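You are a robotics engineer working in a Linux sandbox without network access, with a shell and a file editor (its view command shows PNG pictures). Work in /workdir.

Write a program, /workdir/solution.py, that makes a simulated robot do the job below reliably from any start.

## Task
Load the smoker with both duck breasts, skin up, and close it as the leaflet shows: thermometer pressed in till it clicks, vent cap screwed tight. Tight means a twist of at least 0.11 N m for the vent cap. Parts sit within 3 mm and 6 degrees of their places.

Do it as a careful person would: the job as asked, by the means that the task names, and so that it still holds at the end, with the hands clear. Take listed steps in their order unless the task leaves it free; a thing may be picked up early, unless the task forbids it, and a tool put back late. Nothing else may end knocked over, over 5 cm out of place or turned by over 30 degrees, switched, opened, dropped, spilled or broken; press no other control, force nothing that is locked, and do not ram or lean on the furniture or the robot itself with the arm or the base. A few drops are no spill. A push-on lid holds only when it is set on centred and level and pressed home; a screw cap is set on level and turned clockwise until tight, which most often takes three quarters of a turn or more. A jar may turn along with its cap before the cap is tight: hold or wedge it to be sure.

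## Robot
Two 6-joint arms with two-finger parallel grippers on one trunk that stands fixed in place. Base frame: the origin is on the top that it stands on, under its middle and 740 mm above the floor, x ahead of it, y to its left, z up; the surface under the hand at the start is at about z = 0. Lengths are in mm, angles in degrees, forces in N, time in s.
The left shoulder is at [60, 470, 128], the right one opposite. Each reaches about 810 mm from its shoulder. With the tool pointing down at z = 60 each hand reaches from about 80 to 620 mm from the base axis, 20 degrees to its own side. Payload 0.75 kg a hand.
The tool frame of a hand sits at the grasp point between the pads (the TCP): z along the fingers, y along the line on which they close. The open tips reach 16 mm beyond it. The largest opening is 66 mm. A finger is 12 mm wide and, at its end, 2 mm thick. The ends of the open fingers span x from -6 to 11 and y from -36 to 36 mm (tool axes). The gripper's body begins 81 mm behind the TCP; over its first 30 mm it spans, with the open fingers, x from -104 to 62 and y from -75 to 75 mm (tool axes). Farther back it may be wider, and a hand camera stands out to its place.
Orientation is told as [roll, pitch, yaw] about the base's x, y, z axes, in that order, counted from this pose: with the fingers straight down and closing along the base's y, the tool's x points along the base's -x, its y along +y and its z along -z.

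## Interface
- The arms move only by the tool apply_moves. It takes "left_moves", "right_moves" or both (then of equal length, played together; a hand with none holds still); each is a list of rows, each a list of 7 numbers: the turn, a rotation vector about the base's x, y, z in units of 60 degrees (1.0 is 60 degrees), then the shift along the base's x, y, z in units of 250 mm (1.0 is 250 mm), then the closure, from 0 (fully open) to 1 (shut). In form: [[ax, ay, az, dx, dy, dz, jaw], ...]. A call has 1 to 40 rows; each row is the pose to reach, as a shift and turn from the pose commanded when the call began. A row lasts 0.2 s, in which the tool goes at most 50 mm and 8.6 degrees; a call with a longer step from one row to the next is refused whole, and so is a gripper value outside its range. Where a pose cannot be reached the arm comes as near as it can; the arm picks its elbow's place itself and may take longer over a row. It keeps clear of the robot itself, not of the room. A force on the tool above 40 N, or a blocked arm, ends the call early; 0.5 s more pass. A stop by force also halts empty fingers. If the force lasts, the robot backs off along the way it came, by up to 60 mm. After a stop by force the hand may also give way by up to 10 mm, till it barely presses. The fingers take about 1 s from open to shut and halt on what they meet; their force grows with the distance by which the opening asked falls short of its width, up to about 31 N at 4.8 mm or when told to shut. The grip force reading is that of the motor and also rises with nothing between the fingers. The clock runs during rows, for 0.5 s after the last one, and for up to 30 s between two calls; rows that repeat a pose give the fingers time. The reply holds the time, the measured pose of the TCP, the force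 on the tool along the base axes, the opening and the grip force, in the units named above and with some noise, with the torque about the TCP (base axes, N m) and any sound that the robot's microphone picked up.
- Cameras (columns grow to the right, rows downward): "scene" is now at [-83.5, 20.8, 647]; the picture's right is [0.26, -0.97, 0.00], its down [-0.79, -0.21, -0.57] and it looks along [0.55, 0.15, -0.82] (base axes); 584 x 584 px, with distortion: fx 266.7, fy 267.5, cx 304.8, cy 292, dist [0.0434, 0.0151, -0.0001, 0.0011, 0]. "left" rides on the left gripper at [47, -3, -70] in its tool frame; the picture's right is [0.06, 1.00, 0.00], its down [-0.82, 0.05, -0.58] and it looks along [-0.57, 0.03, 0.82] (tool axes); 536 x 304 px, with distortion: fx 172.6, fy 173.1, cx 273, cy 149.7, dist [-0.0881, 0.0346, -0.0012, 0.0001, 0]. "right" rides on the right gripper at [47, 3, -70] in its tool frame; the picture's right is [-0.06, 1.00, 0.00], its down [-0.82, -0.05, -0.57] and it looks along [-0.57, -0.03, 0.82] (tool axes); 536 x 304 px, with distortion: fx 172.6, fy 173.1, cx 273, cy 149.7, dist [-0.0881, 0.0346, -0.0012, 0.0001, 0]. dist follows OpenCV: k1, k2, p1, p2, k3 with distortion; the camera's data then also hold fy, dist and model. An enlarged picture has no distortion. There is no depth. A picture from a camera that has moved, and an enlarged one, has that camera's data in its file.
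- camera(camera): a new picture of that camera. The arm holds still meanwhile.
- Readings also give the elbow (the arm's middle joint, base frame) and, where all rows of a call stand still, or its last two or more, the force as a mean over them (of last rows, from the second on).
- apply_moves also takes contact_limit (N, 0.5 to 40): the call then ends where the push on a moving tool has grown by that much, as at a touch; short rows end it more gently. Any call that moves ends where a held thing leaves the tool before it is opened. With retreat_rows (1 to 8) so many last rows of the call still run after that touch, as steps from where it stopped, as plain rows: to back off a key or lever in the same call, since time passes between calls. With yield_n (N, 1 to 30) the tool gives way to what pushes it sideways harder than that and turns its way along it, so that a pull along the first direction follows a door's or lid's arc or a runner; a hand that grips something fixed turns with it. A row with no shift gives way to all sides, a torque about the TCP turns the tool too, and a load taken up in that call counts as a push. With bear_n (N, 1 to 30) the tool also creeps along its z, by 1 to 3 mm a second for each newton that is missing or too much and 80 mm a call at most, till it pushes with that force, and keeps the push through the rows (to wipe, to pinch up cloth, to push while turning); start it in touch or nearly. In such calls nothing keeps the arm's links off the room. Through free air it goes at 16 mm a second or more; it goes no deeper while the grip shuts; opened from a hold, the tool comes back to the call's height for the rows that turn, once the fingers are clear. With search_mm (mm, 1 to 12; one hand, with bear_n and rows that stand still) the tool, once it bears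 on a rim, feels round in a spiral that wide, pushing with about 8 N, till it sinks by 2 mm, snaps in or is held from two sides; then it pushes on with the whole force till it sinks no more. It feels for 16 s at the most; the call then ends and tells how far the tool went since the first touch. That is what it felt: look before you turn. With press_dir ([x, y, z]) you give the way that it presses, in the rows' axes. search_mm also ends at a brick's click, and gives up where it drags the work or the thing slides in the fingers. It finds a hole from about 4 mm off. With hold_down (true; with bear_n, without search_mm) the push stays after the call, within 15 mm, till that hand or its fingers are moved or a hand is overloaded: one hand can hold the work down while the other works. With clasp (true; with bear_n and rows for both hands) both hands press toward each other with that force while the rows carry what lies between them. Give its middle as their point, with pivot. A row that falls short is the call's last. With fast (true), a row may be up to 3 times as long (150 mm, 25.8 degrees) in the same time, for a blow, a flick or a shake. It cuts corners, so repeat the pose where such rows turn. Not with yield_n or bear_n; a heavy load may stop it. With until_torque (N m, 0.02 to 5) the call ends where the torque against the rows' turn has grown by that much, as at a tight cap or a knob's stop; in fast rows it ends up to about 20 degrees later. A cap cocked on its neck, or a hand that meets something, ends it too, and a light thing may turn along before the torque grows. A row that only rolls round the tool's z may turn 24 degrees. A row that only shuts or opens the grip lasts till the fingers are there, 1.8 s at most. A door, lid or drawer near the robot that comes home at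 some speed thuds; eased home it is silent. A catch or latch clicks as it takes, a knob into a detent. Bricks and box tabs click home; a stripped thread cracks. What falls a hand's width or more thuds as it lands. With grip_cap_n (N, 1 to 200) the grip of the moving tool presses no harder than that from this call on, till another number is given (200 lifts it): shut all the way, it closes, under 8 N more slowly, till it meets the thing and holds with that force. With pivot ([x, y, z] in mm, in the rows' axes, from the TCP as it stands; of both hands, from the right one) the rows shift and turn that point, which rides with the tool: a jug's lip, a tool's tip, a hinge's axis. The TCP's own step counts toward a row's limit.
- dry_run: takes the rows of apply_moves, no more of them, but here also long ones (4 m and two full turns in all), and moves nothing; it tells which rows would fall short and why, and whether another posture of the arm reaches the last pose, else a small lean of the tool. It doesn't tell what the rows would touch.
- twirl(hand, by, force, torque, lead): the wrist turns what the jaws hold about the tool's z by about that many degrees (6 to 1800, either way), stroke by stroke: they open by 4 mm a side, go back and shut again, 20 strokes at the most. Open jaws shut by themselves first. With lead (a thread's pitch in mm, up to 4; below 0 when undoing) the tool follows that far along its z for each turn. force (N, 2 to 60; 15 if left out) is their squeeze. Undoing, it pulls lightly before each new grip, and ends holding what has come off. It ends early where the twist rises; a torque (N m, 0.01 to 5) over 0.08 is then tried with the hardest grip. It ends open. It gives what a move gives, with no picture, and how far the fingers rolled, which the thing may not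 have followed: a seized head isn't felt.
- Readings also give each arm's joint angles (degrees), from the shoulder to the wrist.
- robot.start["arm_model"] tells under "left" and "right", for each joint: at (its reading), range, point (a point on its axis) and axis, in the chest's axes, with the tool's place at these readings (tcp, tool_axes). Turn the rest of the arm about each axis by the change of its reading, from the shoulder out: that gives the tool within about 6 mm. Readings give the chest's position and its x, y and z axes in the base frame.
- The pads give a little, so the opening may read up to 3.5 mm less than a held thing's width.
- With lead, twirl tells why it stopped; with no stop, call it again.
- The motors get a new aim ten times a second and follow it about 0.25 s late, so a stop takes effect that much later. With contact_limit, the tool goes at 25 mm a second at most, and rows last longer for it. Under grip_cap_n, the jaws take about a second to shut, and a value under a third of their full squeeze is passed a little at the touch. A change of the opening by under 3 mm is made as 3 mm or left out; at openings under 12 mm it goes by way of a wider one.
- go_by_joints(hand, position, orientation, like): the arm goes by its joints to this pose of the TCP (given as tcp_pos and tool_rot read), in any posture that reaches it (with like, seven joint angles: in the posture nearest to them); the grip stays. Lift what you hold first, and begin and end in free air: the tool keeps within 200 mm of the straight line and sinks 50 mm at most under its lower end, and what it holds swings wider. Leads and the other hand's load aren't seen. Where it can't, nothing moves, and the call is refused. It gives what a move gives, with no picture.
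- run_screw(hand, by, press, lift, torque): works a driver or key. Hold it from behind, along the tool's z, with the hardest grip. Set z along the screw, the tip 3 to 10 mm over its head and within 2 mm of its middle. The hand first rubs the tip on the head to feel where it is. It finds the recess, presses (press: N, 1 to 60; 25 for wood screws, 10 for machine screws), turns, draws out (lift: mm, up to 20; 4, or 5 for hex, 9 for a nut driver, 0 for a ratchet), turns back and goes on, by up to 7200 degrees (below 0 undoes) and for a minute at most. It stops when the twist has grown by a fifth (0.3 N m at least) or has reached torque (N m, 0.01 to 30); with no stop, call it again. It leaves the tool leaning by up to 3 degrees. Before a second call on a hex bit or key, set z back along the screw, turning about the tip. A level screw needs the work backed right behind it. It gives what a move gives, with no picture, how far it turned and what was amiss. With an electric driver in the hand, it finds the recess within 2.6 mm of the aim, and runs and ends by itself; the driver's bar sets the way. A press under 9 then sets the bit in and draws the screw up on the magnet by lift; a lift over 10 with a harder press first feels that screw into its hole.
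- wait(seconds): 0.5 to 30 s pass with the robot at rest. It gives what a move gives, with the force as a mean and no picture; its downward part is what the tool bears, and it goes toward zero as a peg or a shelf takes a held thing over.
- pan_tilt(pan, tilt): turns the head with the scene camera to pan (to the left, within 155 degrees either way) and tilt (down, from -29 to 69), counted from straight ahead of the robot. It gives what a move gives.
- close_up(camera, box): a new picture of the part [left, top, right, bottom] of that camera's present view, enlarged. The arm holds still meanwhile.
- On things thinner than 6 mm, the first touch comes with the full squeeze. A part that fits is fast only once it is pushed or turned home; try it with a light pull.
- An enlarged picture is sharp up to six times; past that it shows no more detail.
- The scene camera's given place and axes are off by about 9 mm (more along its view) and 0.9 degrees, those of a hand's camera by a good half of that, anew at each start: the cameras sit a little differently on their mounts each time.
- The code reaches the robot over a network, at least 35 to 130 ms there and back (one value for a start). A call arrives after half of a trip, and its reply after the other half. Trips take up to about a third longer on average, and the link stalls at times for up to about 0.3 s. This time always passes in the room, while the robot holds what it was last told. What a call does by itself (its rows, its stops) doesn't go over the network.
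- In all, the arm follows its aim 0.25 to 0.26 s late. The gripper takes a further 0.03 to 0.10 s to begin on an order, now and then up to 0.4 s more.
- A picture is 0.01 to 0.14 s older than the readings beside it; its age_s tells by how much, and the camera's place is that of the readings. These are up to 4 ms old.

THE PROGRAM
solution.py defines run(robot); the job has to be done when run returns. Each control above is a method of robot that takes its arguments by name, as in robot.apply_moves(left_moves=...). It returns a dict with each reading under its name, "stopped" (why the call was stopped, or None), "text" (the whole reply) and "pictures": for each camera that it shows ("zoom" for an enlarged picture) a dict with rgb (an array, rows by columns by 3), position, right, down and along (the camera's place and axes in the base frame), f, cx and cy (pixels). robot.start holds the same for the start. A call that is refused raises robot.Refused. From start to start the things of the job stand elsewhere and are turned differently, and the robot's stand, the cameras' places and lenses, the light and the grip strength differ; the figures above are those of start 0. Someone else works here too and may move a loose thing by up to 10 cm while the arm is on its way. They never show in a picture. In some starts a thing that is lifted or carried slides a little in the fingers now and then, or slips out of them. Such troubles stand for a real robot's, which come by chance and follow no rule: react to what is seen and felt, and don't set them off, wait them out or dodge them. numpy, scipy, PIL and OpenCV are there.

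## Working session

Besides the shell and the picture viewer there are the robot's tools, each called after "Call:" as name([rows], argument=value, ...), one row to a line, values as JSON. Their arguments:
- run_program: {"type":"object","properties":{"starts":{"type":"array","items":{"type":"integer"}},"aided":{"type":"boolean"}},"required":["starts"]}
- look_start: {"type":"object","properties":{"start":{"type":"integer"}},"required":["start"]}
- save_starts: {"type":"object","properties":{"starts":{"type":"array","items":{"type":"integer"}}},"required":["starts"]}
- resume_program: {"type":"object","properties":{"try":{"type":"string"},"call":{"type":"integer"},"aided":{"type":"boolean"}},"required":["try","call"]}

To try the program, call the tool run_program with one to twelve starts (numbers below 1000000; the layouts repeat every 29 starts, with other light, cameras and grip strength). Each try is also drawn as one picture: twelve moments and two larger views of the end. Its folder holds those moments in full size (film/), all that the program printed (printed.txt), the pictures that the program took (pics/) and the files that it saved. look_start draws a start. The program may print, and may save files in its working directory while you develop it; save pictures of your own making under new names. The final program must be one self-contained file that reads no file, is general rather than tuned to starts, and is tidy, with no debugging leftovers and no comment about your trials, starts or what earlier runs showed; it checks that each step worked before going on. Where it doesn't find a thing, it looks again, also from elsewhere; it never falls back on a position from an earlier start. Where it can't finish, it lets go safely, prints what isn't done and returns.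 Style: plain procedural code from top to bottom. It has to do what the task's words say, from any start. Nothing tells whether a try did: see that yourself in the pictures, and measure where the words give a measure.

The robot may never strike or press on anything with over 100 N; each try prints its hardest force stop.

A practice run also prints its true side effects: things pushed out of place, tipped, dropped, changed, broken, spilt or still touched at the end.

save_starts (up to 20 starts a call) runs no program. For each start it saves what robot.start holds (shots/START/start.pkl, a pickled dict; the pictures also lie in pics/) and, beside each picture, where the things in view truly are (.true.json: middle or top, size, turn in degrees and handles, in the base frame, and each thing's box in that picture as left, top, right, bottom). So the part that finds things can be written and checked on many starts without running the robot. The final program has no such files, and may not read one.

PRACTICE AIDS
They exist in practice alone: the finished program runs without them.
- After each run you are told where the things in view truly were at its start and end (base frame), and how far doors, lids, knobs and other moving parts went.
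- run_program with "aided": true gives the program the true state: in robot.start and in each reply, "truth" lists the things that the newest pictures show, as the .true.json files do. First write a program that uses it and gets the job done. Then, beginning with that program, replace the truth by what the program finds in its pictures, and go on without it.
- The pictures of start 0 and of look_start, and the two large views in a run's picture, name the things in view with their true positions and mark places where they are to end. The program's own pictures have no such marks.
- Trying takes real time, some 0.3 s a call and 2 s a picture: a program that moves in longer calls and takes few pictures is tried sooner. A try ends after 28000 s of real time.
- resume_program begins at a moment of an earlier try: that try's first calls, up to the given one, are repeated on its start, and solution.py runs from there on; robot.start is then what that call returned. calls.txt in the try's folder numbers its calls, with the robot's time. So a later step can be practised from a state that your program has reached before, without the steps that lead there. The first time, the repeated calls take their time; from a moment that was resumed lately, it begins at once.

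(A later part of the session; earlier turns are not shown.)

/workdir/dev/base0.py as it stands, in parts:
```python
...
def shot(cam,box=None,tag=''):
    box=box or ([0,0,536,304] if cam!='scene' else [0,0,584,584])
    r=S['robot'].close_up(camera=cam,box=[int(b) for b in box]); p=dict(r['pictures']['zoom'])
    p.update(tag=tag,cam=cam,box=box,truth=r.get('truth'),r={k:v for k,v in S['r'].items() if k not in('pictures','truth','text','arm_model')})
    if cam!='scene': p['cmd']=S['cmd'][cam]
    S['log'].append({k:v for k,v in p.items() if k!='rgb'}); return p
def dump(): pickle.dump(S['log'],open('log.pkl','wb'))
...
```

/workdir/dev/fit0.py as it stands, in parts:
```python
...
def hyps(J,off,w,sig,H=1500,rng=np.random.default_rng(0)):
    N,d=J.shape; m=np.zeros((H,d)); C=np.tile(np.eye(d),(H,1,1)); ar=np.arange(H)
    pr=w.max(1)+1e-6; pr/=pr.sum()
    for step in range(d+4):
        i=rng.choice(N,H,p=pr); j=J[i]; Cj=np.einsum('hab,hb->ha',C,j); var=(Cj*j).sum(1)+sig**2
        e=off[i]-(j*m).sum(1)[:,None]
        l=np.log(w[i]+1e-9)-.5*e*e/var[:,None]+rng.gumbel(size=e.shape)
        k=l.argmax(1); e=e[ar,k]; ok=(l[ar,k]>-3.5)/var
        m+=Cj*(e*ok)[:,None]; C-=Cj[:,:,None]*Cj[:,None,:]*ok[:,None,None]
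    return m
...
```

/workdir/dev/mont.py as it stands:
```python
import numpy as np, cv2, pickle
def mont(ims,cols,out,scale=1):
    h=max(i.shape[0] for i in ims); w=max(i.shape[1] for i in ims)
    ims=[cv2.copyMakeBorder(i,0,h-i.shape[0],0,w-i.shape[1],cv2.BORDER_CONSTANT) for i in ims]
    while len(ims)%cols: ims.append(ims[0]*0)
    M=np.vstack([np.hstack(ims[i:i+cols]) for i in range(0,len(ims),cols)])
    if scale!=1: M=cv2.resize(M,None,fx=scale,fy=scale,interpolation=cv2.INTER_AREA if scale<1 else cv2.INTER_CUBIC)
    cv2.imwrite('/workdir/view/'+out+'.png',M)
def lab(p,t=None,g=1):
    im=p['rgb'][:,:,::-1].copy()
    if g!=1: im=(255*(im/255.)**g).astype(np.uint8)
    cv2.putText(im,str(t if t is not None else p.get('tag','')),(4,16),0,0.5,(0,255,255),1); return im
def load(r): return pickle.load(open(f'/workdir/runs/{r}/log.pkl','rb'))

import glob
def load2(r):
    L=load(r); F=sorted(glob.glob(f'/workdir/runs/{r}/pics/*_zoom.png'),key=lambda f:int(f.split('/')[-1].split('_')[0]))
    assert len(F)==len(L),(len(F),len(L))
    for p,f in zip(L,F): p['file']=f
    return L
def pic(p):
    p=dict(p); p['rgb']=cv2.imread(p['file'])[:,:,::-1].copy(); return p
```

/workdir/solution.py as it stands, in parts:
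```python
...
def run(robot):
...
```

View /workdir/view/a.png

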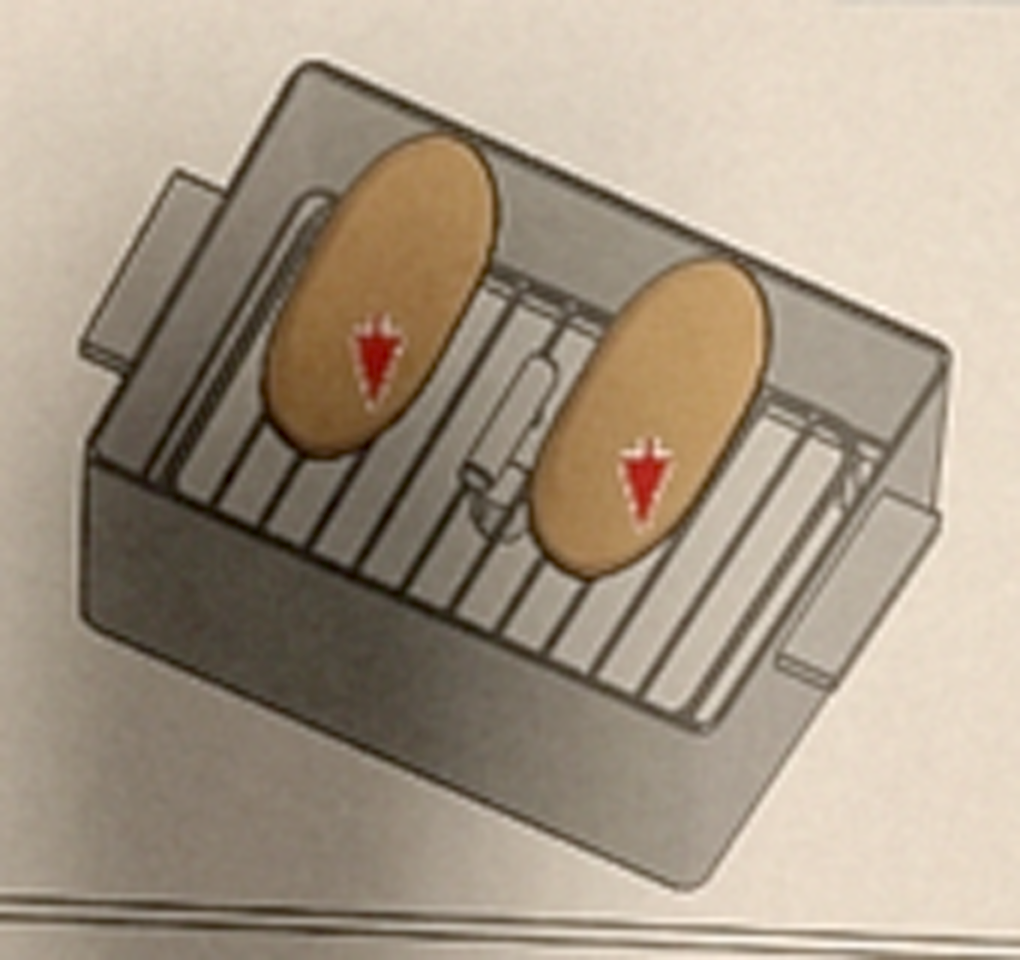

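```bash
cd /workdir
mkdir -p dev/src; cat > dev/src/10_base.py <<'E'
"""Loads the stovetop smoker and closes it in the order that its leaflet shows.

Parts are found by fitting their edges to the pictures. One Kalman filter holds the parts' poses
together with the errors of the arms and cameras, so every picture also calibrates the robot.
Lengths are in mm, angles in degrees, poses are 4 x 4 matrices.
"""
import itertools

import cv2
import numpy as np

HANDS = ('left', 'right')
PARTS = ('pan', 'cup', 'puck', 'tray', 'rack', 'duck1', 'duck2', 'lid', 'cap', 'thermometer')
state = {}
inv, norm = np.linalg.inv, np.linalg.norm


# ---------------------------------------------------------------- poses

def turn(x=0.0, y=0.0, z=0.0):
    T = np.eye(4)
    T[:3, :3] = cv2.Rodrigues(np.radians([x, y, z]))[0]
    return T


def shift(x=0.0, y=0.0, z=0.0):
    T = np.eye(4)
    T[:3, 3] = x, y, z
    return T


def twist(d):
    return shift(*d[:3]) @ turn(*d[3:])


def untwist(T):
    return np.r_[T[:3, 3], np.degrees(cv2.Rodrigues(T[:3, :3])[0].ravel())]


def apart(A, B):
    """The distance and the angle between two poses."""
    d = untwist(inv(A) @ B)
    return norm(d[:3]), norm(d[3:])


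def carry(T, points):
    return points @ T[:3, :3].T + T[:3, 3]


def unit(v):
    return v / (norm(v, axis=-1, keepdims=True) + 1e-9)


def tilt_of(T):
    return np.degrees(np.arccos(np.clip(T[2, 2], -1, 1)))


def yaw_of(T):
    return np.degrees(np.arctan2(T[1, 0] - T[0, 1], T[0, 0] + T[1, 1]))


DOWN = np.diag([-1.0, 1.0, -1.0, 1.0])


# ---------------------------------------------------------------- arms

SHOULDER = {'left': np.array([60.0, 470.0, 128.0]), 'right': np.array([60.0, -470.0, 128.0])}
UPPER_ARM, FOREARM, HAND, ELBOW_BEND = 305.9, 300.0, 199.8, 11.3


def links(hand, q):
    """Poses of the elbow, the wrist and the tool."""
    elbow = shift(*SHOULDER[hand]) @ turn(z=q[0]) @ turn(y=q[1] + ELBOW_BEND) @ shift(z=UPPER_ARM)
    wrist = elbow @ turn(y=q[2] - ELBOW_BEND) @ shift(z=FOREARM) @ turn(z=q[3])
    return elbow, wrist, wrist @ turn(y=q[4]) @ turn(z=q[5]) @ shift(z=HAND)


def joints(hand, T):
    w = T[:3, 3] - HAND * T[:3, 2] - SHOULDER[hand]
    span = np.clip(norm(w), 50, UPPER_ARM + FOREARM - 0.01)
    base = np.degrees(np.arctan2(w[1], w[0]))
    upper = np.degrees(np.arctan2(np.hypot(w[0], w[1]), w[2])
                       - np.arccos((UPPER_ARM ** 2 + span ** 2 - FOREARM ** 2) / (2 * UPPER_ARM * span)))
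    bend = 180 - np.degrees(np.arccos((UPPER_ARM ** 2 + FOREARM ** 2 - span ** 2) / (2 * UPPER_ARM * FOREARM)))
    M = (turn(z=base) @ turn(y=upper + bend)).T @ T
    wrist = np.degrees([np.arctan2(M[1, 2], M[0, 2]), np.arccos(np.clip(M[2, 2], -1, 1)), np.arctan2(M[2, 1], -M[2, 0])])
    return np.r_[base, upper - ELBOW_BEND, bend + ELBOW_BEND, wrist]


def read_pose(reply, hand):
    roll, pitch, yaw = reply[hand + '_tool_rot']
    return shift(*reply[hand + '_tcp_pos']) @ turn(z=yaw) @ turn(y=pitch) @ turn(x=roll) @ DOWN


E
cat > dev/src/20_shapes.py <<'E'
# ---------------------------------------------------------------- shapes
# A part's frame lies in the middle of its foot. A solid is (round, x, y, a, b, bottom, top, wall).
# An edge sample is a point, its direction and a radius: with a radius it is a rod's outline.

def block(a, b, bottom, top, wall=0.0, x=0.0, y=0.0):
    return False, x, y, a, b, bottom, top, wall


def drum(r, bottom, top, wall=0.0, x=0.0, b=None):
    return True, x, 0.0, r, b or r, bottom, top, wall


def line(a, b, count, radius=0.0):
    a, b = np.array(a, float), np.array(b, float)
    t = (np.arange(count)[:, None] + 0.5) / count
    return np.c_[a + t * (b - a), np.tile(unit(b - a), (count, 1)), np.full(count, radius)]


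def rod(a, b, count, radius):
    return np.vstack([line(a, b, count, radius), line(b, a, count, radius)])


def oval(a, z, count=36, x=0.0, b=None, power=2.0, radius=0.0):
    b = b or a
    t = np.linspace(0, 2 * np.pi, 721)
    curve = np.c_[np.cos(t), np.sin(t)]
    curve = curve / (abs(curve) ** power).sum(1, keepdims=True) ** (1 / power) * [a, b]
    length = np.r_[0, np.cumsum(norm(np.diff(curve, axis=0), axis=1))]
    i = np.searchsorted(length, (np.arange(count) + 0.5) / count * length[-1])
    return np.c_[curve[i] + [x, 0], np.full(count, z), unit(curve[i + 1] - curve[i - 1]), np.zeros(count), np.full(count, radius)]


def frame(a, b, z, radius=0.0, corner=10.0):
    sides = [line((s * (corner - a), -s * b, z), (s * (a - corner), -s * b, z), 18, radius) for s in (1, -1)]
    ends = [line((s * a, s * (corner - b), z), (s * a, s * (b - corner), z), 14, radius) for s in (1, -1)]
    return np.vstack(sides + ends)


def upright(r, bottom, top, count=4, x=0.0, y=0.0):
    return rod((x, y, bottom), (x, y, top), count, r)


VENT, GROMMET = -88.3, 98.5
SOLIDS = {
    'pan': [block(120, 82.5, 0, 94, 2.8), block(118, 80, 0, 5), drum(32.4, 5, 10.3, 3),
            *[block(8.7, 66, 5, 27.8, x=s * 109.5) for s in (1, -1)],
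            *[block(11, 35, 73, 79, x=s * 131) for s in (1, -1)]],
    'cup': [drum(28, 0, 15.5, 3.2), drum(26, 0, 5)],
    'puck': [drum(23.4, 0, 19)],
    'tray': [block(112.9, 74.9, 0, 10.9, 1.6), block(112, 74, 0, 3.3), drum(8.9, 3, 20.5)],
    'rack': [block(5, 22, 46, 56)],
    'duck': [drum(25, 0, 20, b=58), drum(15, 20, 26, b=45)],
    'lid': [block(120, 82.5, 7, 10.7), block(115, 77, 0, 7), drum(18.5, 10, 37), drum(10.4, 10, 24.9, 4.2, VENT),
            drum(10, 10, 16.5, 7.4, GROMMET)],
    'cap': [drum(15.8, 0, 16.7)],
    'thermometer': [drum(22, 39, 49.7), drum(9, 33, 39), drum(2.4, 2, 33)],
    'holder': [drum(13, 0, 34)],
}
EDGES = {
    'pan': [frame(120, 82.5, 94), frame(117.5, 80, 94), frame(120, 82.5, 0), frame(100.8, 78.8, 5),
            oval(30.8, 10.9), oval(32.4, 10.9), oval(29, 9.3), oval(29, 5),
            *[line((s * x, -60, 27.8), (s * x, 60, 27.8), 14) for s in (1, -1) for x in (100.8, 118.3)],
            *[line((s * 142, -26, 79), (s * 142, 26, 79), 8) for s in (1, -1)]],
    'cup': [oval(28, 15.7), oval(24.5, 14.9), oval(24.5, 5), oval(28, 0), upright(28, 1, 15)],
    'puck': [oval(23.4, 19), oval(23.4, 0), upright(23.4, 1, 18)],
    'tray': [frame(112.9, 74.9, 10.9), frame(111.3, 73.3, 10.9), frame(111.3, 73.3, 3.3), frame(112.9, 74.9, 0),
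             oval(8.9, 20.5, 20), oval(8.9, 3.3, 20), upright(8.9, 4, 19)],
    'rack': [frame(99.4, 63.6, 23.3, 2), frame(99.4, 63.6, 23.3, -2), rod((0, -20, 51.3), (0, 20, 51.3), 12, 5.7),
             *[rod((x, -55, 23.3), (x, 55, 23.3), 4, 1.3) for x in (np.arange(10) - 4.5) * 18.1],
             *[upright(2, 2, 19, 3, x, y) for x in (-99, 99) for y in (-55, 55)]],
    'duck': [oval(17.5, 12, 64, b=51, power=2.3, radius=10)],
    'lid': [frame(120, 82.5, 10.7), frame(120, 82.5, 7), oval(16.5, 36.5, 28, radius=2), oval(18.5, 10.7, 28), upright(18.5, 13, 35),
            oval(10.4, 24.9, 16, VENT), oval(6.2, 24.9, 16, VENT), oval(10.4, 10.7, 16, VENT),
            oval(10, 16.5, 16, GROMMET), oval(2.6, 16.5, 10, GROMMET), oval(10, 10.7, 16, GROMMET)],
    'cap': [oval(15.8, 16.7), oval(15.8, 0), upright(15.8, 1, 15)],
    'thermometer': [oval(22, 49.7), oval(22, 39), oval(19.8, 50), upright(22, 40, 49, 3), oval(9, 33, 16), upright(2.45, 6, 31, 10)],
    'holder': [oval(13, 34, 24), oval(13, 0, 24), upright(13, 2, 32, 8)],
}
EDGES = {kind: np.vstack(pieces) for kind, pieces in EDGES.items()}


def kind_of(name):
    return name.rstrip('12')


def finger_edges(width):
    pairs = (((7, 0, 16.3), (-1.3, 0, 16), 6), ((7.3, 1.6, 16.3), (12.9, 13.4, -10.9), 14), ((-2.4, 0, 15.9), (-17.2, 4.1, -24.9), 14))
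    return np.vstack([line(*[(x, s * (width / 2 + y), z) for x, y, z in (a, b)], count) for s in (1, -1) for a, b, count in pairs])


FINGER = np.array([(8.1, 0, 16.3), (-2.4, 0, 16), (7.3, 1.6, 16.3), (-2.4, 1.6, 16), (12.9, 13.4, -11), (-11, 13.4, -11),
                   (20, 22, -50), (-26, 22, -50), (20, 6, -50), (-26, 6.6, -50), (18, 22, -64), (18, 6, -64)])


def fingers(width):
    return [(FINGER + [0, width / 2, 0]) * [1, s, 1] for s in (1, -1)]


def passage(is_round, a, b, start, ray):
    """Where rays enter and leave an upright prism of endless height, as fractions of their length."""
    o, d = start[:2] / [a, b], ray[:, :2] / [a, b]
    if is_round:
        square = (d * d).sum(1) + 1e-12
        middle = -(d @ o) / square
        half = np.sqrt(np.maximum(middle ** 2 - (o @ o - 1) / square, 0))
        return middle - half, middle + half
    near, far = (-np.sign(d + 1e-12) - o) / (d + 1e-12), (np.sign(d + 1e-12) - o) / (d + 1e-12)
    return near.max(1), far.min(1)


def hidden(solids, eye, points):
    """Which points the solids hide from the eye."""
    ray = points - eye
    depth = np.zeros(len(points))
    for is_round, x, y, a, b, bottom, top, wall in solids:
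        start = eye - [x, y, 0]
        levels = (np.array([[bottom + 0.3], [top - 0.3]]) - eye[2]) / (ray[:, 2] + 1e-9)
        low, high = np.maximum(levels.min(0), 0), np.minimum(levels.max(0), 1)
        for sign, inset in ((1, 0.3), (-1, wall - 0.3))[:2 if wall else 1]:
            enter, leave = passage(is_round, a - inset, b - inset, start, ray)
            depth += sign * np.maximum(np.minimum(leave, high) - np.maximum(enter, low), 0)
    return depth * norm(ray, axis=1) > 0.6


def outline(edges, eye):
    """The points and directions of edge samples as seen from the eye."""
    points, along, radius = edges[:, :3], edges[:, 3:6], edges[:, 6:]
    back = eye - points
    back = back - along * (back * along).sum(1, keepdims=True)
    lean = np.clip(abs(radius) / norm(back, axis=1, keepdims=True), 0, 1)
    return points + radius * np.sqrt(1 - lean ** 2) * unit(np.cross(along, back)) + abs(radius) * lean * unit(back), along


E
cat > dev/src/30_belief.py <<'E'
# ---------------------------------------------------------------- belief
# An arm's errors are its joints' offsets, their play, their sag under weight and its base's place.

PLAY = np.array([0.25, 0.15, 0.2, 0.25, 0.25, 0.15])
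PLAY_TRAVEL = np.array([1.5, 8.0, 8.0, 1.5, 2.0, 2.0])
SPREAD = {**{hand: np.r_[0.9, 0.9, 0.9, 2.2, 2.2, 2.2, PLAY, 0.5, 0.5, 0.4, 0.4, 1.5, 1.5, 1.0] for hand in HANDS},
          **{hand + ' camera': np.r_[4.5, 4.5, 4.5, 0.4, 0.4, 0.4] for hand in HANDS},
          'scene camera': np.r_[5.0, 5.0, 10.0, 0.7, 0.7, 0.7],
          **{name: np.ones(6) for name in PARTS}}
ENDS = np.cumsum([len(spread) for spread in SPREAD.values()])
SLOT = {name: np.arange(end - len(spread), end) for (name, spread), end in zip(SPREAD.items(), ENDS)}
FIT_NOISE = np.array([0.25, 0.25, 0.3, 0.15, 0.15, 0.1])


def camera_pose(picture):
    T = shift(*picture['position'])
    u, _, v = np.linalg.svd(np.array([picture['right'], picture['down'], picture['along']]).T)
    T[:3, :3] = u @ v
    return T


def begin(robot):
    start = robot.start
    state.clear()
    state.update(robot=robot, reply=start, lens=start['pictures'], head=camera_pose(start['pictures']['scene']),
                 errors=np.zeros(ENDS[-1]), cover=np.diag(np.concatenate(list(SPREAD.values())) ** 2),
                 poses={}, held={}, fitted=set(), fixtures={}, random=np.random.default_rng(0),
                 q={hand: joints(hand, read_pose(start, hand)) for hand in HANDS},
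                 mount={hand: inv(read_pose(start, hand)) @ camera_pose(start['pictures'][hand]) for hand in HANDS})


def joint_errors(hand, q, errors):
    e = errors[SLOT[hand]]
    elbow, wrist, tool = links(hand, q)
    outward = np.array([np.cos(np.radians(q[0])), np.sin(np.radians(q[0])), 0])
    weight = np.cross(tool[:3, 2], [0, 0, -1])
    levers = [(wrist[:3, 3] - SHOULDER[hand]) @ outward / 300 - 1.3, (tool[:3, 3] - elbow[:3, 3]) @ outward / 300 - 1,
              weight @ wrist[:3, 2], weight @ wrist[:3, 1]]
    return e[:6] + e[6:12] + np.r_[0, e[12:16] * levers, 0]


def where(name, errors=None):
    """The believed true pose of a hand, a camera or a part."""
    errors = state['errors'] if errors is None else errors
    e = errors[SLOT[name]]
    if name in HANDS:
        q = state['q'][name]
        return shift(*e[16:]) @ links(name, q + joint_errors(name, q, errors))[2]
    if name == 'scene camera':
        return state['head'] @ twist(e)
    if name.endswith('camera'):
        hand = name.split()[0]
        return where(hand, errors) @ state['mount'][hand] @ twist(e)
    own = state['poses'][name] @ twist(e)
    return where(state['held'][name], errors) @ own if name in state['held'] else own


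def set_part(name, T, spread, hand=None):
    """Believe anew that a part is at T. The spread is along the axes of the hand that holds it, or the base's."""
    state['held'].pop(name, None)
    if hand:
        state['held'][name] = hand
        T = inv(where(hand)) @ T
    i = SLOT[name]
    axes = np.kron(np.eye(2), T[:3, :3])
    state['poses'][name] = T
    state['errors'][i] = state['cover'][i] = state['cover'][:, i] = 0
    state['cover'][np.ix_(i, i)] = axes.T @ np.diag(np.square(spread)) @ axes


def loosen(name, spread):
    state['cover'][SLOT[name], SLOT[name]] += np.square(spread)


def note_joints(hand, q):
    keep = np.exp(-abs(q - state['q'][hand]) / PLAY_TRAVEL)
    i = SLOT[hand][6:12]
    state['q'][hand] = q
    state['errors'][i] *= keep
    state['cover'][i] *= keep[:, None]
    state['cover'][:, i] *= keep
    state['cover'][i, i] += (1 - keep ** 2) * PLAY ** 2


def relation(viewer, name):
    """The pose of one thing in the frame of another, and its derivative by the errors."""
    T = inv(where(viewer)) @ where(name)
    slope = np.zeros((6, ENDS[-1]))
    for key in {viewer, name, viewer.split()[0], state['held'].get(name)} & set(SLOT):
        for i in SLOT[key]:
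            errors = state['errors'].copy()
            errors[i] += 0.1
            slope[:, i] = untwist(inv(T) @ inv(where(viewer, errors)) @ where(name, errors)) / 0.1
    return T, slope


def learn(slope, root, change, precision):
    """Take in a fit, which is told in units of its prior's spread (root)."""
    gain = state['cover'] @ slope.T @ inv(root).T
    state['errors'] += gain @ change
    state['cover'] -= gain @ (np.eye(6) - inv(precision)) @ gain.T
    for name in state['poses']:
        state['poses'][name] = state['poses'][name] @ twist(state['errors'][SLOT[name]])
        state['errors'][SLOT[name]] = 0


E
cat > dev/src/40_fit.py <<'E'
# ---------------------------------------------------------------- fitting edges to pictures

def project(picture, points):
    return points[..., :2] / np.maximum(points[..., 2:], 1) * picture['f'] + [picture['cx'], picture['cy']]


def gradients(picture):
    if 'gradients' not in picture:
        image = cv2.GaussianBlur(np.log(picture['rgb'].astype(np.float32) + 20), (0, 0), 0.9)
        picture['gradients'] = cv2.Sobel(image, -1, 1, 0, scale=1 / 8), cv2.Sobel(image, -1, 0, 1, scale=1 / 8)
    return picture['gradients']


def robot_mask(picture, camera):
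    """Where the robot fills the picture."""
    mask = np.zeros(picture['rgb'].shape[:2], np.uint8)
    view = inv(where(camera + ' camera'))
    for hand in HANDS:
        tool = where(hand)
        lumps = [carry(tool, finger) for finger in fingers(state['reply'][hand + '_width'])]
        if hand != camera:
            elbow, wrist, _ = links(hand, state['q'][hand])
            bones = SHOULDER[hand] * [1, 1, 0], SHOULDER[hand], elbow[:3, 3], wrist[:3, 3], carry(tool, np.array([0, 0, -130]))
            lumps += [carry(tool, corners(solid)) for solid in GRIPPER]
            lumps += [np.vstack([a + BALL * r, b + BALL * r]) for a, b, r in zip(bones, bones[1:], (70, 45, 48, 48))]
        for lump in lumps:
            points = carry(view, lump)
            points = points[points[:, 2] > 5]
            if len(points) > 2:
                cv2.fillConvexPoly(mask, cv2.convexHull(np.clip(project(picture, points), -2e4, 2e4).astype(np.int32)), 1)
    return cv2.dilate(mask, np.ones((7, 7), np.uint8)) > 0


GRIPPER = [block(26, 78, -112, -66), block(28, 23, -140, -81, x=-82), block(12, 11, -88, -60, x=52), block(36, 32, -200, -112)]
BALL = unit(np.array([p for p in itertools.product((-1.0, 0.0, 1.0), repeat=3) if any(p)]))


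def corners(solid):
    _, x, y, a, b, bottom, top, _ = solid
    return np.array(list(itertools.product((x - a, x + a), (y - b, y + b), (bottom, top))))


def edge_candidates(picture, pixels, normals, reach):
    """The strongest edges across each sample: their offsets in pixels and their weights."""
    steps = np.arange(-reach - 1, reach + 2)
    tangents = normals[:, ::-1] * [1, -1]
    gx = gy = 0
    for side in (-2, 0, 2):
        grid = ((pixels + side * tangents)[:, None] + steps[:, None] * normals[:, None]).astype(np.float32)
        gx, gy = (g + cv2.remap(image, grid, None, cv2.INTER_LINEAR) / 3 for g, image in zip((gx, gy), gradients(picture)))
    across, along = (norm(gx * v[:, :1, None] + gy * v[:, 1:, None], axis=2) / 1.73 for v in (normals, tangents))
    a, b, c = across[:, :-2], across[:, 1:-1], across[:, 2:]
    strength = np.where((b > a) & (b >= c), np.maximum(b - 2 * along[:, 1:-1], 0), 0)
    offsets = steps[1:-1] + np.clip(0.5 * (a - c) / np.minimum(a - 2 * b + c, -1e-9), -0.5, 0.5)
    best = np.argsort(-strength, 1)[:, :8]
    strength = np.take_along_axis(strength, best, 1)
    return np.take_along_axis(offsets, best, 1), strength ** 2 / (strength ** 2 + 0.015 ** 2)


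def guesses(slopes, offsets, weights, blur, start, count=600):
    """Likely pose changes, each grown from a few edges drawn at random."""
    random, rows = state['random'], np.arange(count)
    mean, cover = np.tile(-start, (count, 1)), np.tile(np.eye(6), (count, 1, 1))
    odds = weights.max(1) + 1e-6
    for _ in range(10):
        i = random.choice(len(slopes), count, p=odds / odds.sum())
        gain = np.einsum('hab,hb->ha', cover, slopes[i])
        variance = (gain * slopes[i]).sum(1) + blur ** 2
        miss = offsets[i] - (slopes[i] * mean).sum(1, keepdims=True)
        merit = np.log(weights[i] + 1e-9) - 0.5 * miss ** 2 / variance[:, None] + random.gumbel(size=miss.shape)
        k = merit.argmax(1)
        trust = (merit[rows, k] > -3.5) / variance
        mean += gain * (miss[rows, k] * trust)[:, None]
        cover -= gain[:, :, None] * gain[:, None] * trust[:, None, None]
    some = slice(None, None, max(1, len(slopes) // 150))
    miss = offsets[some] - (mean @ slopes[some].T)[:, :, None]
    support = (weights[some] * np.exp(-0.5 * (miss / (1.5 * blur)) ** 2)).max(2).sum(1) * some.step
    return list(mean[np.argsort(((mean + start) ** 2).sum(1) - support)[:12]])


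def polish(slopes, offsets, weights, blur, start, change):
    rows = np.arange(len(slopes))
    for _ in range(6):
        miss = offsets - (slopes @ change)[:, None]
        match = weights * np.exp(-0.5 * (miss / blur) ** 2)
        k = match.argmax(1)
        support = match[rows, k]
        pull = slopes.T * support / (2 * blur) ** 2
        precision = pull @ slopes + np.eye(6)
        change = change + np.linalg.solve(precision, pull @ miss[rows, k] - change - start)
    return support.sum() - ((change + start) ** 2).sum(), change, support, precision


def samples(picture, edges, solids, screens, T):
    """The edge samples of a thing at T (camera frame) that the picture shows: points, pixels and normals."""
    eye = inv(T)[:3, 3]
    points, along = outline(edges, eye)
    seen = carry(T, points)
    pixels = project(picture, seen)
    size = np.array(picture['rgb'].shape[1::-1])
    ok = (seen[:, 2] > 20) & (pixels > 3).all(1) & (pixels < size - 4).all(1) & ~hidden(solids, eye, points)
    for other_solids, other in screens:
        ok &= ~hidden(other_solids, inv(other)[:3, 3], carry(inv(other), seen))
    if 'mask' in picture:
        ok[ok] = ~picture['mask'][pixels[ok, 1].astype(int), pixels[ok, 0].astype(int)]
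    tangents = unit(project(picture, carry(T, points[ok] + 0.2 * along[ok])) - pixels[ok])
    return points[ok], pixels[ok], tangents[:, ::-1] * [-1, 1]


def fit(views, T, root, solids=(), screens=(), rounds=((True, 2.5), (True, 1.6), (False, 1.2), (False, 0.9))):
    """Fit a thing near T to views (picture, edges). Gives its change, that one's precision and each sample's support."""
    total, precision, support = np.zeros(6), np.eye(6), np.zeros(0)
    for wide, blur in rounds:
        now = T @ twist(root @ total)
        found = []
        for picture, edges in views:
            points, pixels, normals = samples(picture, edges, solids, screens, now)
            if len(points) >= 8:
                moved = [project(picture, carry(T @ twist(root @ (total + step)), points)) for step in np.eye(6) * 0.02]
                slopes = ((np.array(moved) - pixels) * normals).sum(2).T / 0.02
                reach = int(min(60, 2.5 * norm(slopes, axis=1).mean() + 5)) if wide else 6
                found.append((slopes, *edge_candidates(picture, pixels, normals, reach)))
        if not found:
            return np.zeros(6), np.eye(6), np.zeros(0)
        data = [np.vstack(column) for column in zip(*found)]
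        trials = [np.zeros(6)] + (guesses(*data, blur, total) if wide else [])
        _, change, support, precision = max((polish(*data, blur, total, trial) for trial in trials), key=lambda result: result[0])
        total = total + change
    return total, precision, support


def snap(camera, box=None):
    """A new picture without distortion, of the whole view or a part of it."""
    height, width = state['lens'][camera]['rgb'].shape[:2]
    box = np.clip(box if box is not None else [0, 0, width, height], 0, [width, height] * 2)
    picture = dict(state['robot'].close_up(camera=camera, box=[int(v) for v in box])['pictures']['zoom'])
    if camera == 'scene':
        state['head'] = camera_pose(picture)
    else:
        note_joints(camera, joints(camera, camera_pose(picture) @ inv(state['mount'][camera])))
    return picture


def snap_around(camera, points, margin):
    """A picture that is enlarged round these points."""
    lens = state['lens'][camera]
    size = np.array(lens['rgb'].shape[1::-1])
    seen = carry(inv(where(camera + ' camera')), (points[:, None] + BALL * margin).reshape(-1, 3))
    pixels = np.clip(project(lens, seen), 0, size)
    low, high = pixels.min(0), pixels.max(0)
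    half = size / 2 * np.clip(((high - low) / size).max(), 1 / 6, 1)
    middle = np.clip((low + high) / 2, half, size - half)
    return snap(camera, np.r_[middle - half, middle + half])


def screens_for(name, viewer):
    view = inv(where(viewer))
    return [(SOLIDS[kind_of(other)], view @ where(other)) for other in state['poses'] if other != name]


def measure(picture, camera, name, least=0.45):
    """Fit a part to a picture and believe the result if enough of its edges are there. Gives their share."""
    viewer, kind = camera + ' camera', kind_of(name)
    if 'mask' not in picture:
        picture['mask'] = robot_mask(picture, camera)
    T, slope = relation(viewer, name)
    root = np.linalg.cholesky(slope @ state['cover'] @ slope.T + np.diag(FIT_NOISE ** 2))
    change, precision, support = fit([(picture, EDGES[kind])], T, root, SOLIDS[kind], screens_for(name, viewer))
    if len(support) < 20 or support.mean() < least or norm(change) > 5.5:
        return 0.0
    learn(slope, root, change, precision)
    return support.mean()


def look(camera, *names):
    """Look at parts with a camera. Tells for each whether it was seen where it was expected."""
    picture = snap_around(camera, np.vstack([carry(where(name), EDGES[kind_of(name)][::4, :3]) for name in names]), 18)
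    return [measure(picture, camera, name) > 0 for name in names]


def measure_fingers(hand, views):
    T, slope = relation(hand + ' camera', hand)
    root = np.linalg.cholesky(slope @ state['cover'] @ slope.T + np.diag(FIT_NOISE ** 2) / 4)
    change, precision, support = fit(views, T, root, rounds=((True, 4), (True, 2.5), (True, 1.5), (False, 1.2), (False, 0.9)))
    if support.mean() < 0.6:
        return 0.0
    learn(slope, root, change, precision)
    return support.mean()


E
cat > dev/build.sh <<'E'
#!/bin/bash
cd /workdir/dev; cat src/*.py > prog.py
E
chmod +x dev/build.sh; dev/build.sh
cat > dev/off.py <<'E'
# offline helpers
import os; os.environ['OMP_NUM_THREADS']=os.environ['OPENBLAS_NUM_THREADS']='1'
import sys,pickle,time,types,glob,json
import numpy as np, cv2
import prog as P
from prog import *
from mont import mont,lab,load,load2,pic
np.set_printoptions(precision=1,suppress=True,linewidth=200)
NAMES={'smoker pan':'pan','steel cup':'cup','oak chip puck':'puck','drip tray':'tray','wire rack':'rack','duck breast':'duck','smoker lid':'lid','dial thermometer':'thermometer','vent cap':'cap'}
def truepose(t,az=None):
    R=turn(z=t['yaw'])
    if t['tilt']>170: R=R@turn(x=180)
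    return shift(*t['centre'])@R@shift(z=-t['size'][2]/2)
def truths(tr):
    out={}
    for t in tr:
        n=NAMES.get(t['name'])
        if n=='duck': n='duck2' if 'duck1' in out else 'duck1'
        if n: out[n]=t
    return out
def overlay(p,kind,T,screens=(),im=None,col=(0,0,255),sc=1,g=.7,edges=None):
    if im is None: im=cv2.resize((255*(p['rgb'][:,:,::-1]/255.)**g).astype(np.uint8),None,fx=sc,fy=sc,interpolation=cv2.INTER_CUBIC)
    _,px,_=samples(p,P.EDGES[kind] if edges is None else edges,P.SOLIDS.get(kind,()),screens,T)
    for u in px: cv2.circle(im,tuple(np.round(((u+.5)*sc-.5)*8).astype(int)),8,col,-1,cv2.LINE_AA,3)
    return im
def fake(run):
    s=int(run.split('start')[1]); 
    st=pickle.load(open(f'/workdir/shots/{s%29}/start.pkl','rb'))
    for c in('scene','left','right'):
        j=json.load(open(f'/workdir/runs/{run}/pics/000_{c}.json')); st['pictures'][c].update({k:j[k] for k in('f','cx','cy') if k in j})
    begin(types.SimpleNamespace(start=st)); return st
def enter(p):
    state['reply']=p['r']
    for h in HANDS: note_joints(h,joints(h,read_pose(p['r'],h)))
    if p['cam']=='scene': state['head']=camera_pose(p)
    else: note_joints(p['cam'],joints(p['cam'],camera_pose(p)@inv(state['mount'][p['cam']])))
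E
cd dev; cat ../runs/008_start29/pics/000_left.json | head -c 600; python -c "
from off import *
L=load2('008_start29'); print([(p['tag'],p['cam'][0]) for p in L]); print(L[0]['right'],L[0]['position'],L[0]['r'])"
```

```text
{"position": [234.0, 307.0, 412.4], "right": [-0.0599, 0.9982, 0.0072], "down": [0.8211, 0.0452, 0.569], "along": [0.5677, 0.04, -0.8222], "f": 172.6, "cx": 273.0, "cy": 149.7, "fy": 173.1, "dist": [-0.0881, 0.0346, -0.0012, 0.0001, 0], "model": "radial", "age_s": 0.028}[('fing', 'l'), ('fingz', 'l'), ('fing', 'l'), ('fingz', 'l'), ('fing', 'r'), ('fingz', 'r'), ('fing', 'r'), ('fingz', 'r'), ('wide', 's'), ('tile', 's'), ('tile', 's'), ('tile', 's'), ('tile', 's'), ('tile', 's'), ('tile', 's'), ('scenepan', 's'), ('smoker pan', 'l'), ('smoker pan', 'l'), ('steel cup', 'l'), ('steel cupz', 'l'), ('steel cup', 'l'), ('steel cupz', 'l'), ('oak chip puck', 'l'), ('oak chip puckz', 'l'), ('oak chip puck', 'l'), ('oak chip puckz', 'l'), ('drip tray', 'l'), ('drip tray', 'l'), ('wire rack', 'l'), ('wire rack', 'l'), ('duck breast', 'r'), ('duck breastz', 'r'), ('duck breast', 'r'), ('duck breastz', 'r'), ('duck breast', 'r'), ('duck breastz', 'r'), ('duck breast', 'r'), ('duck breastz', 'r'), ('smoker lid', 'r'), ('smoker lid', 'r'), ('dial thermometer', 'r'), ('dial thermometerz', 'r'), ('dial thermometer', 'r'), ('dial thermometerz', 'r'), ('vent cap', 'r'), ('vent capz', 'r'), ('vent cap', 'r'), ('vent capz', 'r')]
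[-0.1  1.  -0. ] [212.5 477.8 362.5] {'stopped': None, 't': 3.9, 'left_tcp_pos': [259.4, 480.6, 291.0], 'left_tool_rot': [-0.4, 0.8, 0.3], 'left_wrist_force': [5.6, -0.3, 6.4], 'left_mean force': [6.75, -0.56, 6.54], 'left_moment': [0.07, 0.28, 0.05], 'left_width': 66.0, 'left_gripper_force': 0.0, 'left_joint angles': [-3.4, -28.2, 0.0, 104.7, 0.4, 104.4, -3.1], 'left_elbow': [-28.9, 465.0, 421.0], 'right_tcp_pos': [263.6, -476.9, 293.5], 'right_tool_rot': [0.2, -0.1, -0.1], 'right_wrist_force': [7.9, 0.3, 4.0], 'right_mean force': [7.04, 0.49, 5.48], 'right_moment': [0.01, -0.21, -0.03], 'right_width': 66.0, 'right_gripper_force': 0.1, 'right_joint angles': [-2.1, -27.9, 0.0, 104.0, 0.2, 103.9, -2.0], 'right_elbow': [-27.9, -467.0, 420.9], "left joints allow a turn about the tool's z of": [170.0, -170.0], 'chest position': [0.1, 0.1, 127.9], 'chest axes': [[1.0, 0.0, 0.0], [0.0, 1.0, 0.0], [0.0, 0.0, 1.0]], 'head pan, tilt': [14.1, 56.0]}
```

```bash
cd /workdir/dev; cat > t_ekf.py <<'E'
from off import *
runs=sorted(r.split('/')[-1] for r in glob.glob('../runs/008_*'))
rng=np.random.default_rng(0); ims={}; Q={}; allv=[]
for run in runs:
    L=load2(run); fake(run); t0=time.time(); out=[]
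    for h,o in(('left',0),('right',4)):
        V=[(pic(p),finger_edges(p['r'][h+'_width'])) for p in L[o:o+4]]; enter(L[o]); q=measure_fingers(h,V); out.append(f"{h[0]} {q:.2f}")
    for n,t in truths(L[8]['truth']).items():
        set_part(n,shift(*rng.normal(0,3,2))@truepose(t),[6,6,.3,.15,.15,3] if n=='pan' else [6,6,3,3+t['tilt']%180,3+t['tilt']%180,4])
    for p in L[15:]:
        if p['tag']=='scenepan': n='pan'
        else:
            n=NAMES.get(p['tag']) or NAMES[p['tag'][:-1]]
            if p['tag'] in NAMES and n in('cup','puck','cap','duck','thermometer'): continue
        p=pic(p); enter(p)
        if n=='duck': n=min(('duck1','duck2'),key=lambda k:norm(where(k)[:2,3]-where('right')[:2,3]) if k in state['poses'] else 1e9)
        if n not in state['poses']: continue
        ts=[t for t in p['truth'] if NAMES.get(t['name'])==kind_of(n)]
        if not ts: continue
        t=min(ts,key=lambda t:norm(np.array(t['centre'][:2])-where(n)[:2,3]))
        if 20<t['tilt']<170 or norm(truepose(t)[:2,3]-where(n)[:2,3])>20: continue
        q=measure(p,p['cam'],n,0.0); e=carry(where(n),np.array([0,0,t['size'][2]/2]))-t['centre']
        Q.setdefault(kind_of(n),[]).append([q,*e,min(tilt_of(where(n)),180-tilt_of(where(n)))-min(t['tilt'],180-t['tilt'])])
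        T=inv(where(p['cam']+' camera'))@where(n); sc=screens_for(n,p['cam']+' camera')
        im=overlay(p,kind_of(n),T,sc); cv2.putText(im,f"{run[-2:]} {q:.2f} {e}",(4,16),0,.5,(0,255,255),1); ims.setdefault(kind_of(n),[]).append((q,im))
        p.pop('gradients',None); allv.append(dict(run=run,kind=kind_of(n),p={k:p[k] for k in('file','f','cx','cy','mask','cam')},T=T,q=q,sc=sc,t=t,W=where(n),e=e))
    print(run,out,f"{time.time()-t0:.0f}s",state['errors'][SLOT['left camera']][:3],state['errors'][SLOT['scene camera']])
for k,v in Q.items():
    v=np.array(v); print(k,len(v),'q',np.percentile(v[:,0]*100,[0,10,50,90]),'mean',np.median(v[:,1:],0),'p90',np.percentile(abs(v[:,1:]),90,0),'max',abs(v[:,1:]).max(0))
pickle.dump(ims,open('/tmp/ims.pkl','wb')); pickle.dump(allv,open('/tmp/allv.pkl','wb'))
E
python t_ekf.py
```

```text
008_start29 ['l 0.92', 'r 0.89'] 2s [-0.5  6.3  4.2] [ 5.6  1.6 -3.5 -0.   1.1  0.5]
008_start31 ['l 0.87', 'r 0.90'] 3s [-2.4  4.5 11.2] [-1.8 -3.4  2.4 -0.6  0.5 -0.5]
008_start33 ['l 0.91', 'r 0.90'] 3s [2.9 3.  2. ] [ 4.1  2.  -3.6 -0.9  0.1  0.5]
008_start34 ['l 0.83', 'r 0.89'] 3s [-1.8  4.2 10.1] [-1.5 -3.  -3.1  0.  -0.9  0.1]
008_start35 ['l 0.91', 'r 0.83'] 3s [-5.2 -2.2  4.1] [ 2.7 -2.8 -5.5  0.6  0.1  0.4]
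008_start36 ['l 0.92', 'r 0.93'] 2s [ 1.1  2.3 -7.6] [ 1.2 -4.   6.3  0.1 -0.3  0.2]Traceback (most recent call last):
  File "/workdir/dev/t_ekf.py", line 13, in <module>
    n=NAMES.get(p['tag']) or NAMES[p['tag'][:-1]]
                             ~~~~~^^^^^^^^^^^^^^^
KeyError: 'til'
```

```bash
cd /workdir/dev; sed -i 's/for p in L\[15:\]:/for p in [p for p in L[9:] if p["tag"]!="tile"]:/' t_ekf.py; python t_ekf.py | tail -15
cat > v_ims.py <<'E'
from off import *
ims=pickle.load(open('/tmp/ims.pkl','rb')); out=[]
for k in sys.argv[1].split(','):
    v=sorted(ims[k],key=lambda a:a[0]); out+=[cv2.resize(v[int(f*(len(v)-1))][1],(536,306)) if v[int(f*(len(v)-1))][1].shape[0]>400 else v[int(f*(len(v)-1))][1] for f in eval(sys.argv[2])]
mont(out,3,'a')
E
python v_ims.py cup,puck,cap,duck,thermometer "(0,.15,.6)"
```

```text
008_start39 ['l 0.91', 'r 0.90'] 2s [-0.5 -5.  -5.1] [-5.9 -3.2 -6.5  0.6 -1.  -0.3]
008_start43 ['l 0.85', 'r 0.93'] 2s [2.5 2.  2.8] [ -1.6   0.4 -10.2   0.8  -0.4  -0.5]
008_start44 ['l 0.95', 'r 0.94'] 2s [-6.7  4.3 -3.7] [-3.5  2.5 14.9  0.1 -0.4  0.4]
008_start46 ['l 0.84', 'r 0.83'] 2s [-1.6  3.   1.2] [  0.8  -2.4 -16.3   0.1  -0.1  -0.5]
008_start54 ['l 0.87', 'r 0.83'] 3s [-4.5  5.7  1.6] [  4.5  -5.6 -20.9  -0.1   0.9   0. ]
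008_start55 ['l 0.86', 'r 0.83'] 2s [2.4 1.6 5.6] [  3.    0.9 -17.5  -0.8   0.5  -0.1]
pan 50 q [57.  63.7 70.5 73.4] mean [-1.6  0.5 -0.   0. ] p90 [3.8 3.8 0.  0.1] max [5.9 6.2 0.1 0.1]
cup 23 q [63.4 66.4 76.8 83.5] mean [-1.9  0.6 -0.2  0.4] p90 [3.2 3.7 1.4 2.2] max [4.9 4.7 1.6 2.3]
puck 22 q [62.  64.8 75.  86.3] mean [-1.5 -0.3  0.1  0.7] p90 [3.2 2.2 1.3 1.5] max [ 3.8  3.9  1.5 12.9]
tray 24 q [55.6 62.4 69.  76. ] mean [-1.8  0.9  0.5  1.2] p90 [4.6 3.2 1.8 2.7] max [5.3 4.  2.4 3. ]
rack 24 q [62.5 64.6 70.2 74.7] mean [-2.   0.9  2.   0.9] p90 [3.3 3.3 3.  1.4] max [5.3 4.6 3.9 1.8]
duck 46 q [57.8 66.9 75.8 80. ] mean [-1.6  0.2  0.3  1. ] p90 [5.4 3.3 0.7 2.2] max [7.5 5.4 2.1 6.8]
lid 24 q [64.9 67.4 72.2 84.5] mean [-1.3 -1.2 -0.3  0.7] p90 [2.7 3.5 1.4 1.8] max [2.9 4.3 1.6 2.4]
thermometer 18 q [45.3 50.2 62.8 78.7] mean [-1.8  1.6 -1.3  1.6] p90 [3.3 2.5 3.  2.3] max [3.7 3.  3.2 2.5]
cap 22 q [56.2 66.3 71.2 77.4] mean [-1.2  1.4 -1.3  1.5] p90 [2.9 3.  1.9 2.9] max [3.3 5.5 2.5 4. ]
```

View /workdir/view/a.png

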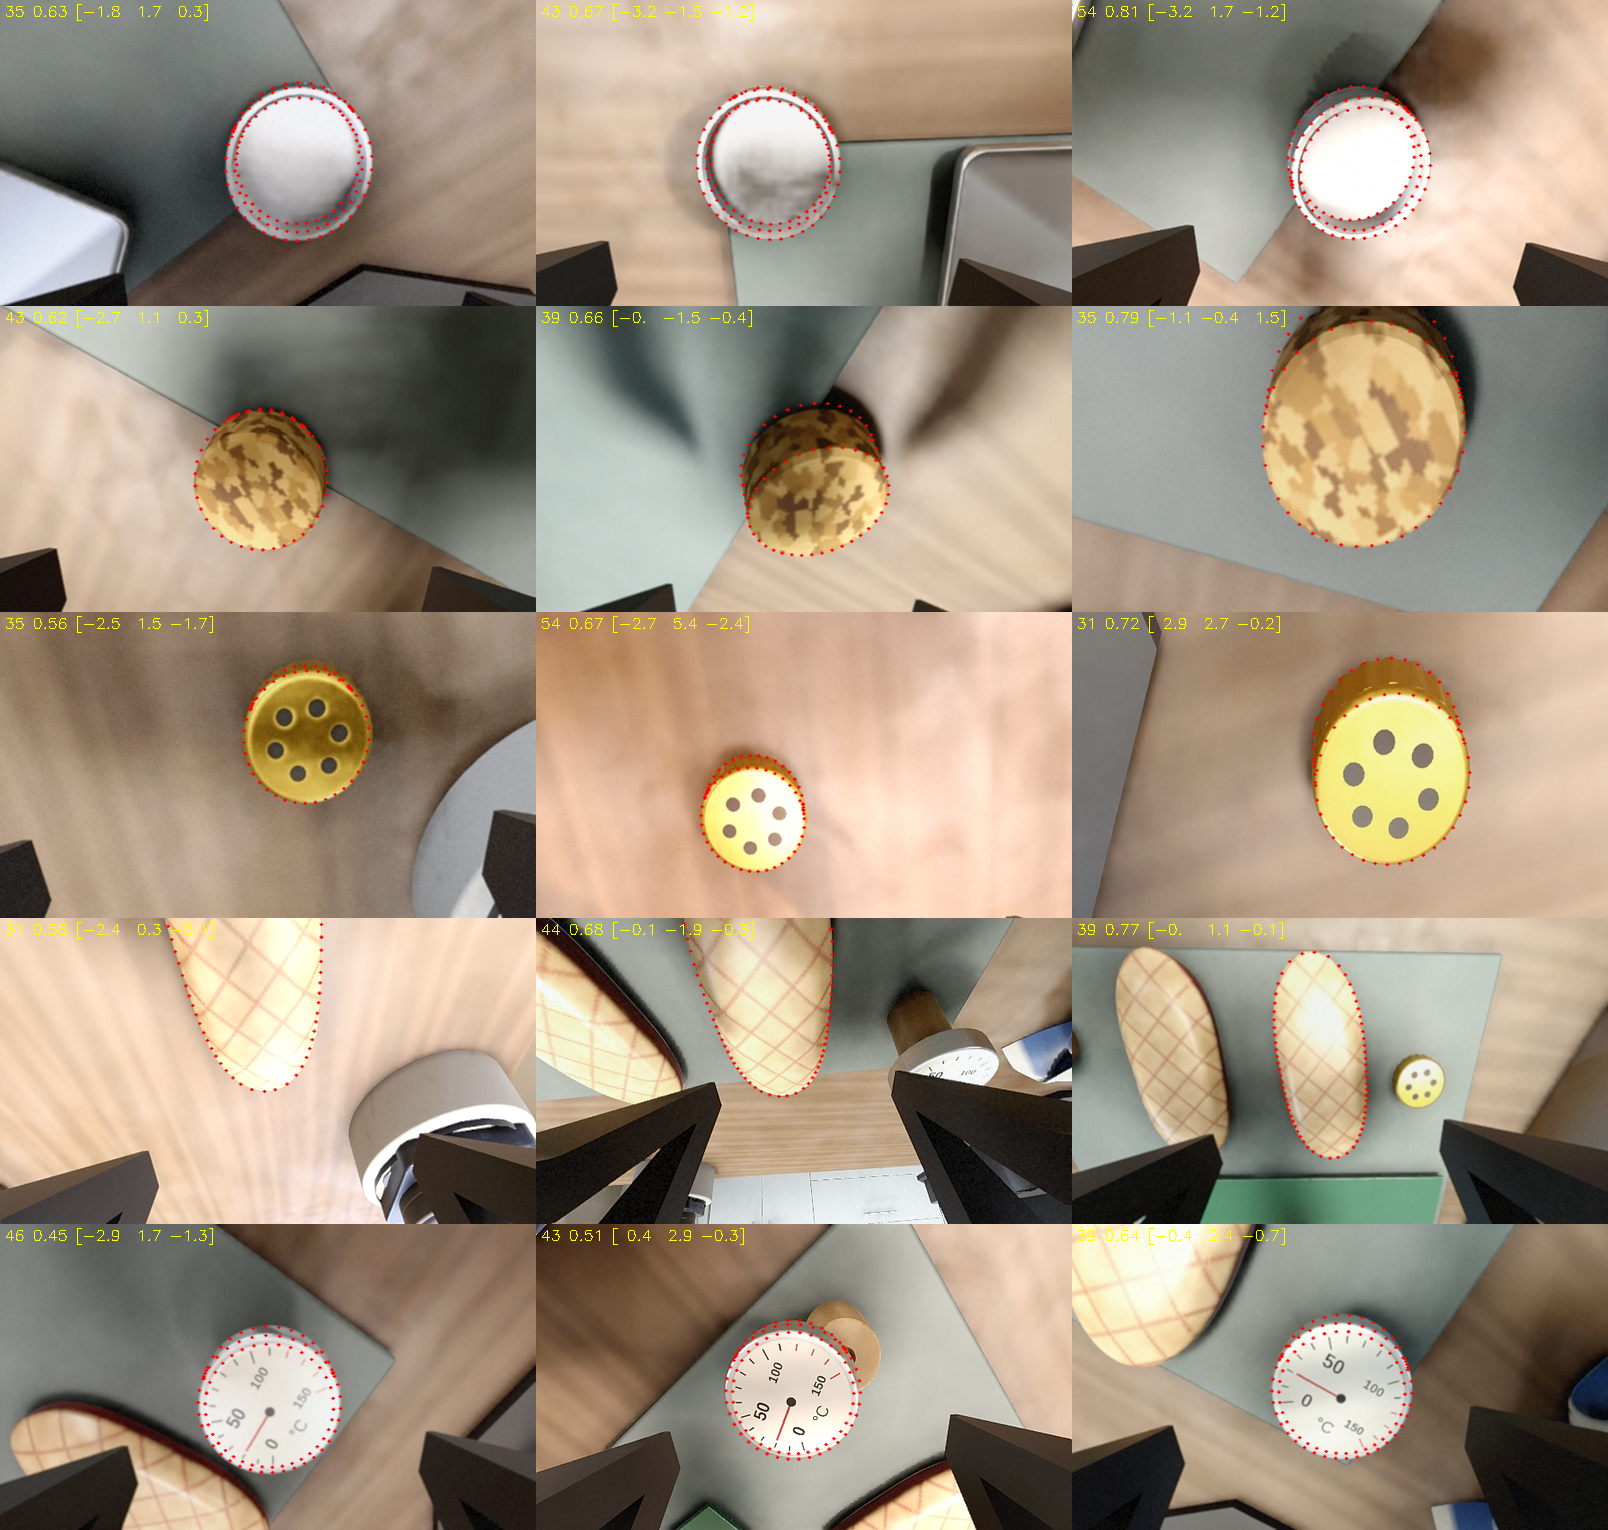

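```bash
cd /workdir/dev; python v_ims.py pan,tray,rack,lid "(0,.25,.6)"
```

```text
(no output)
```

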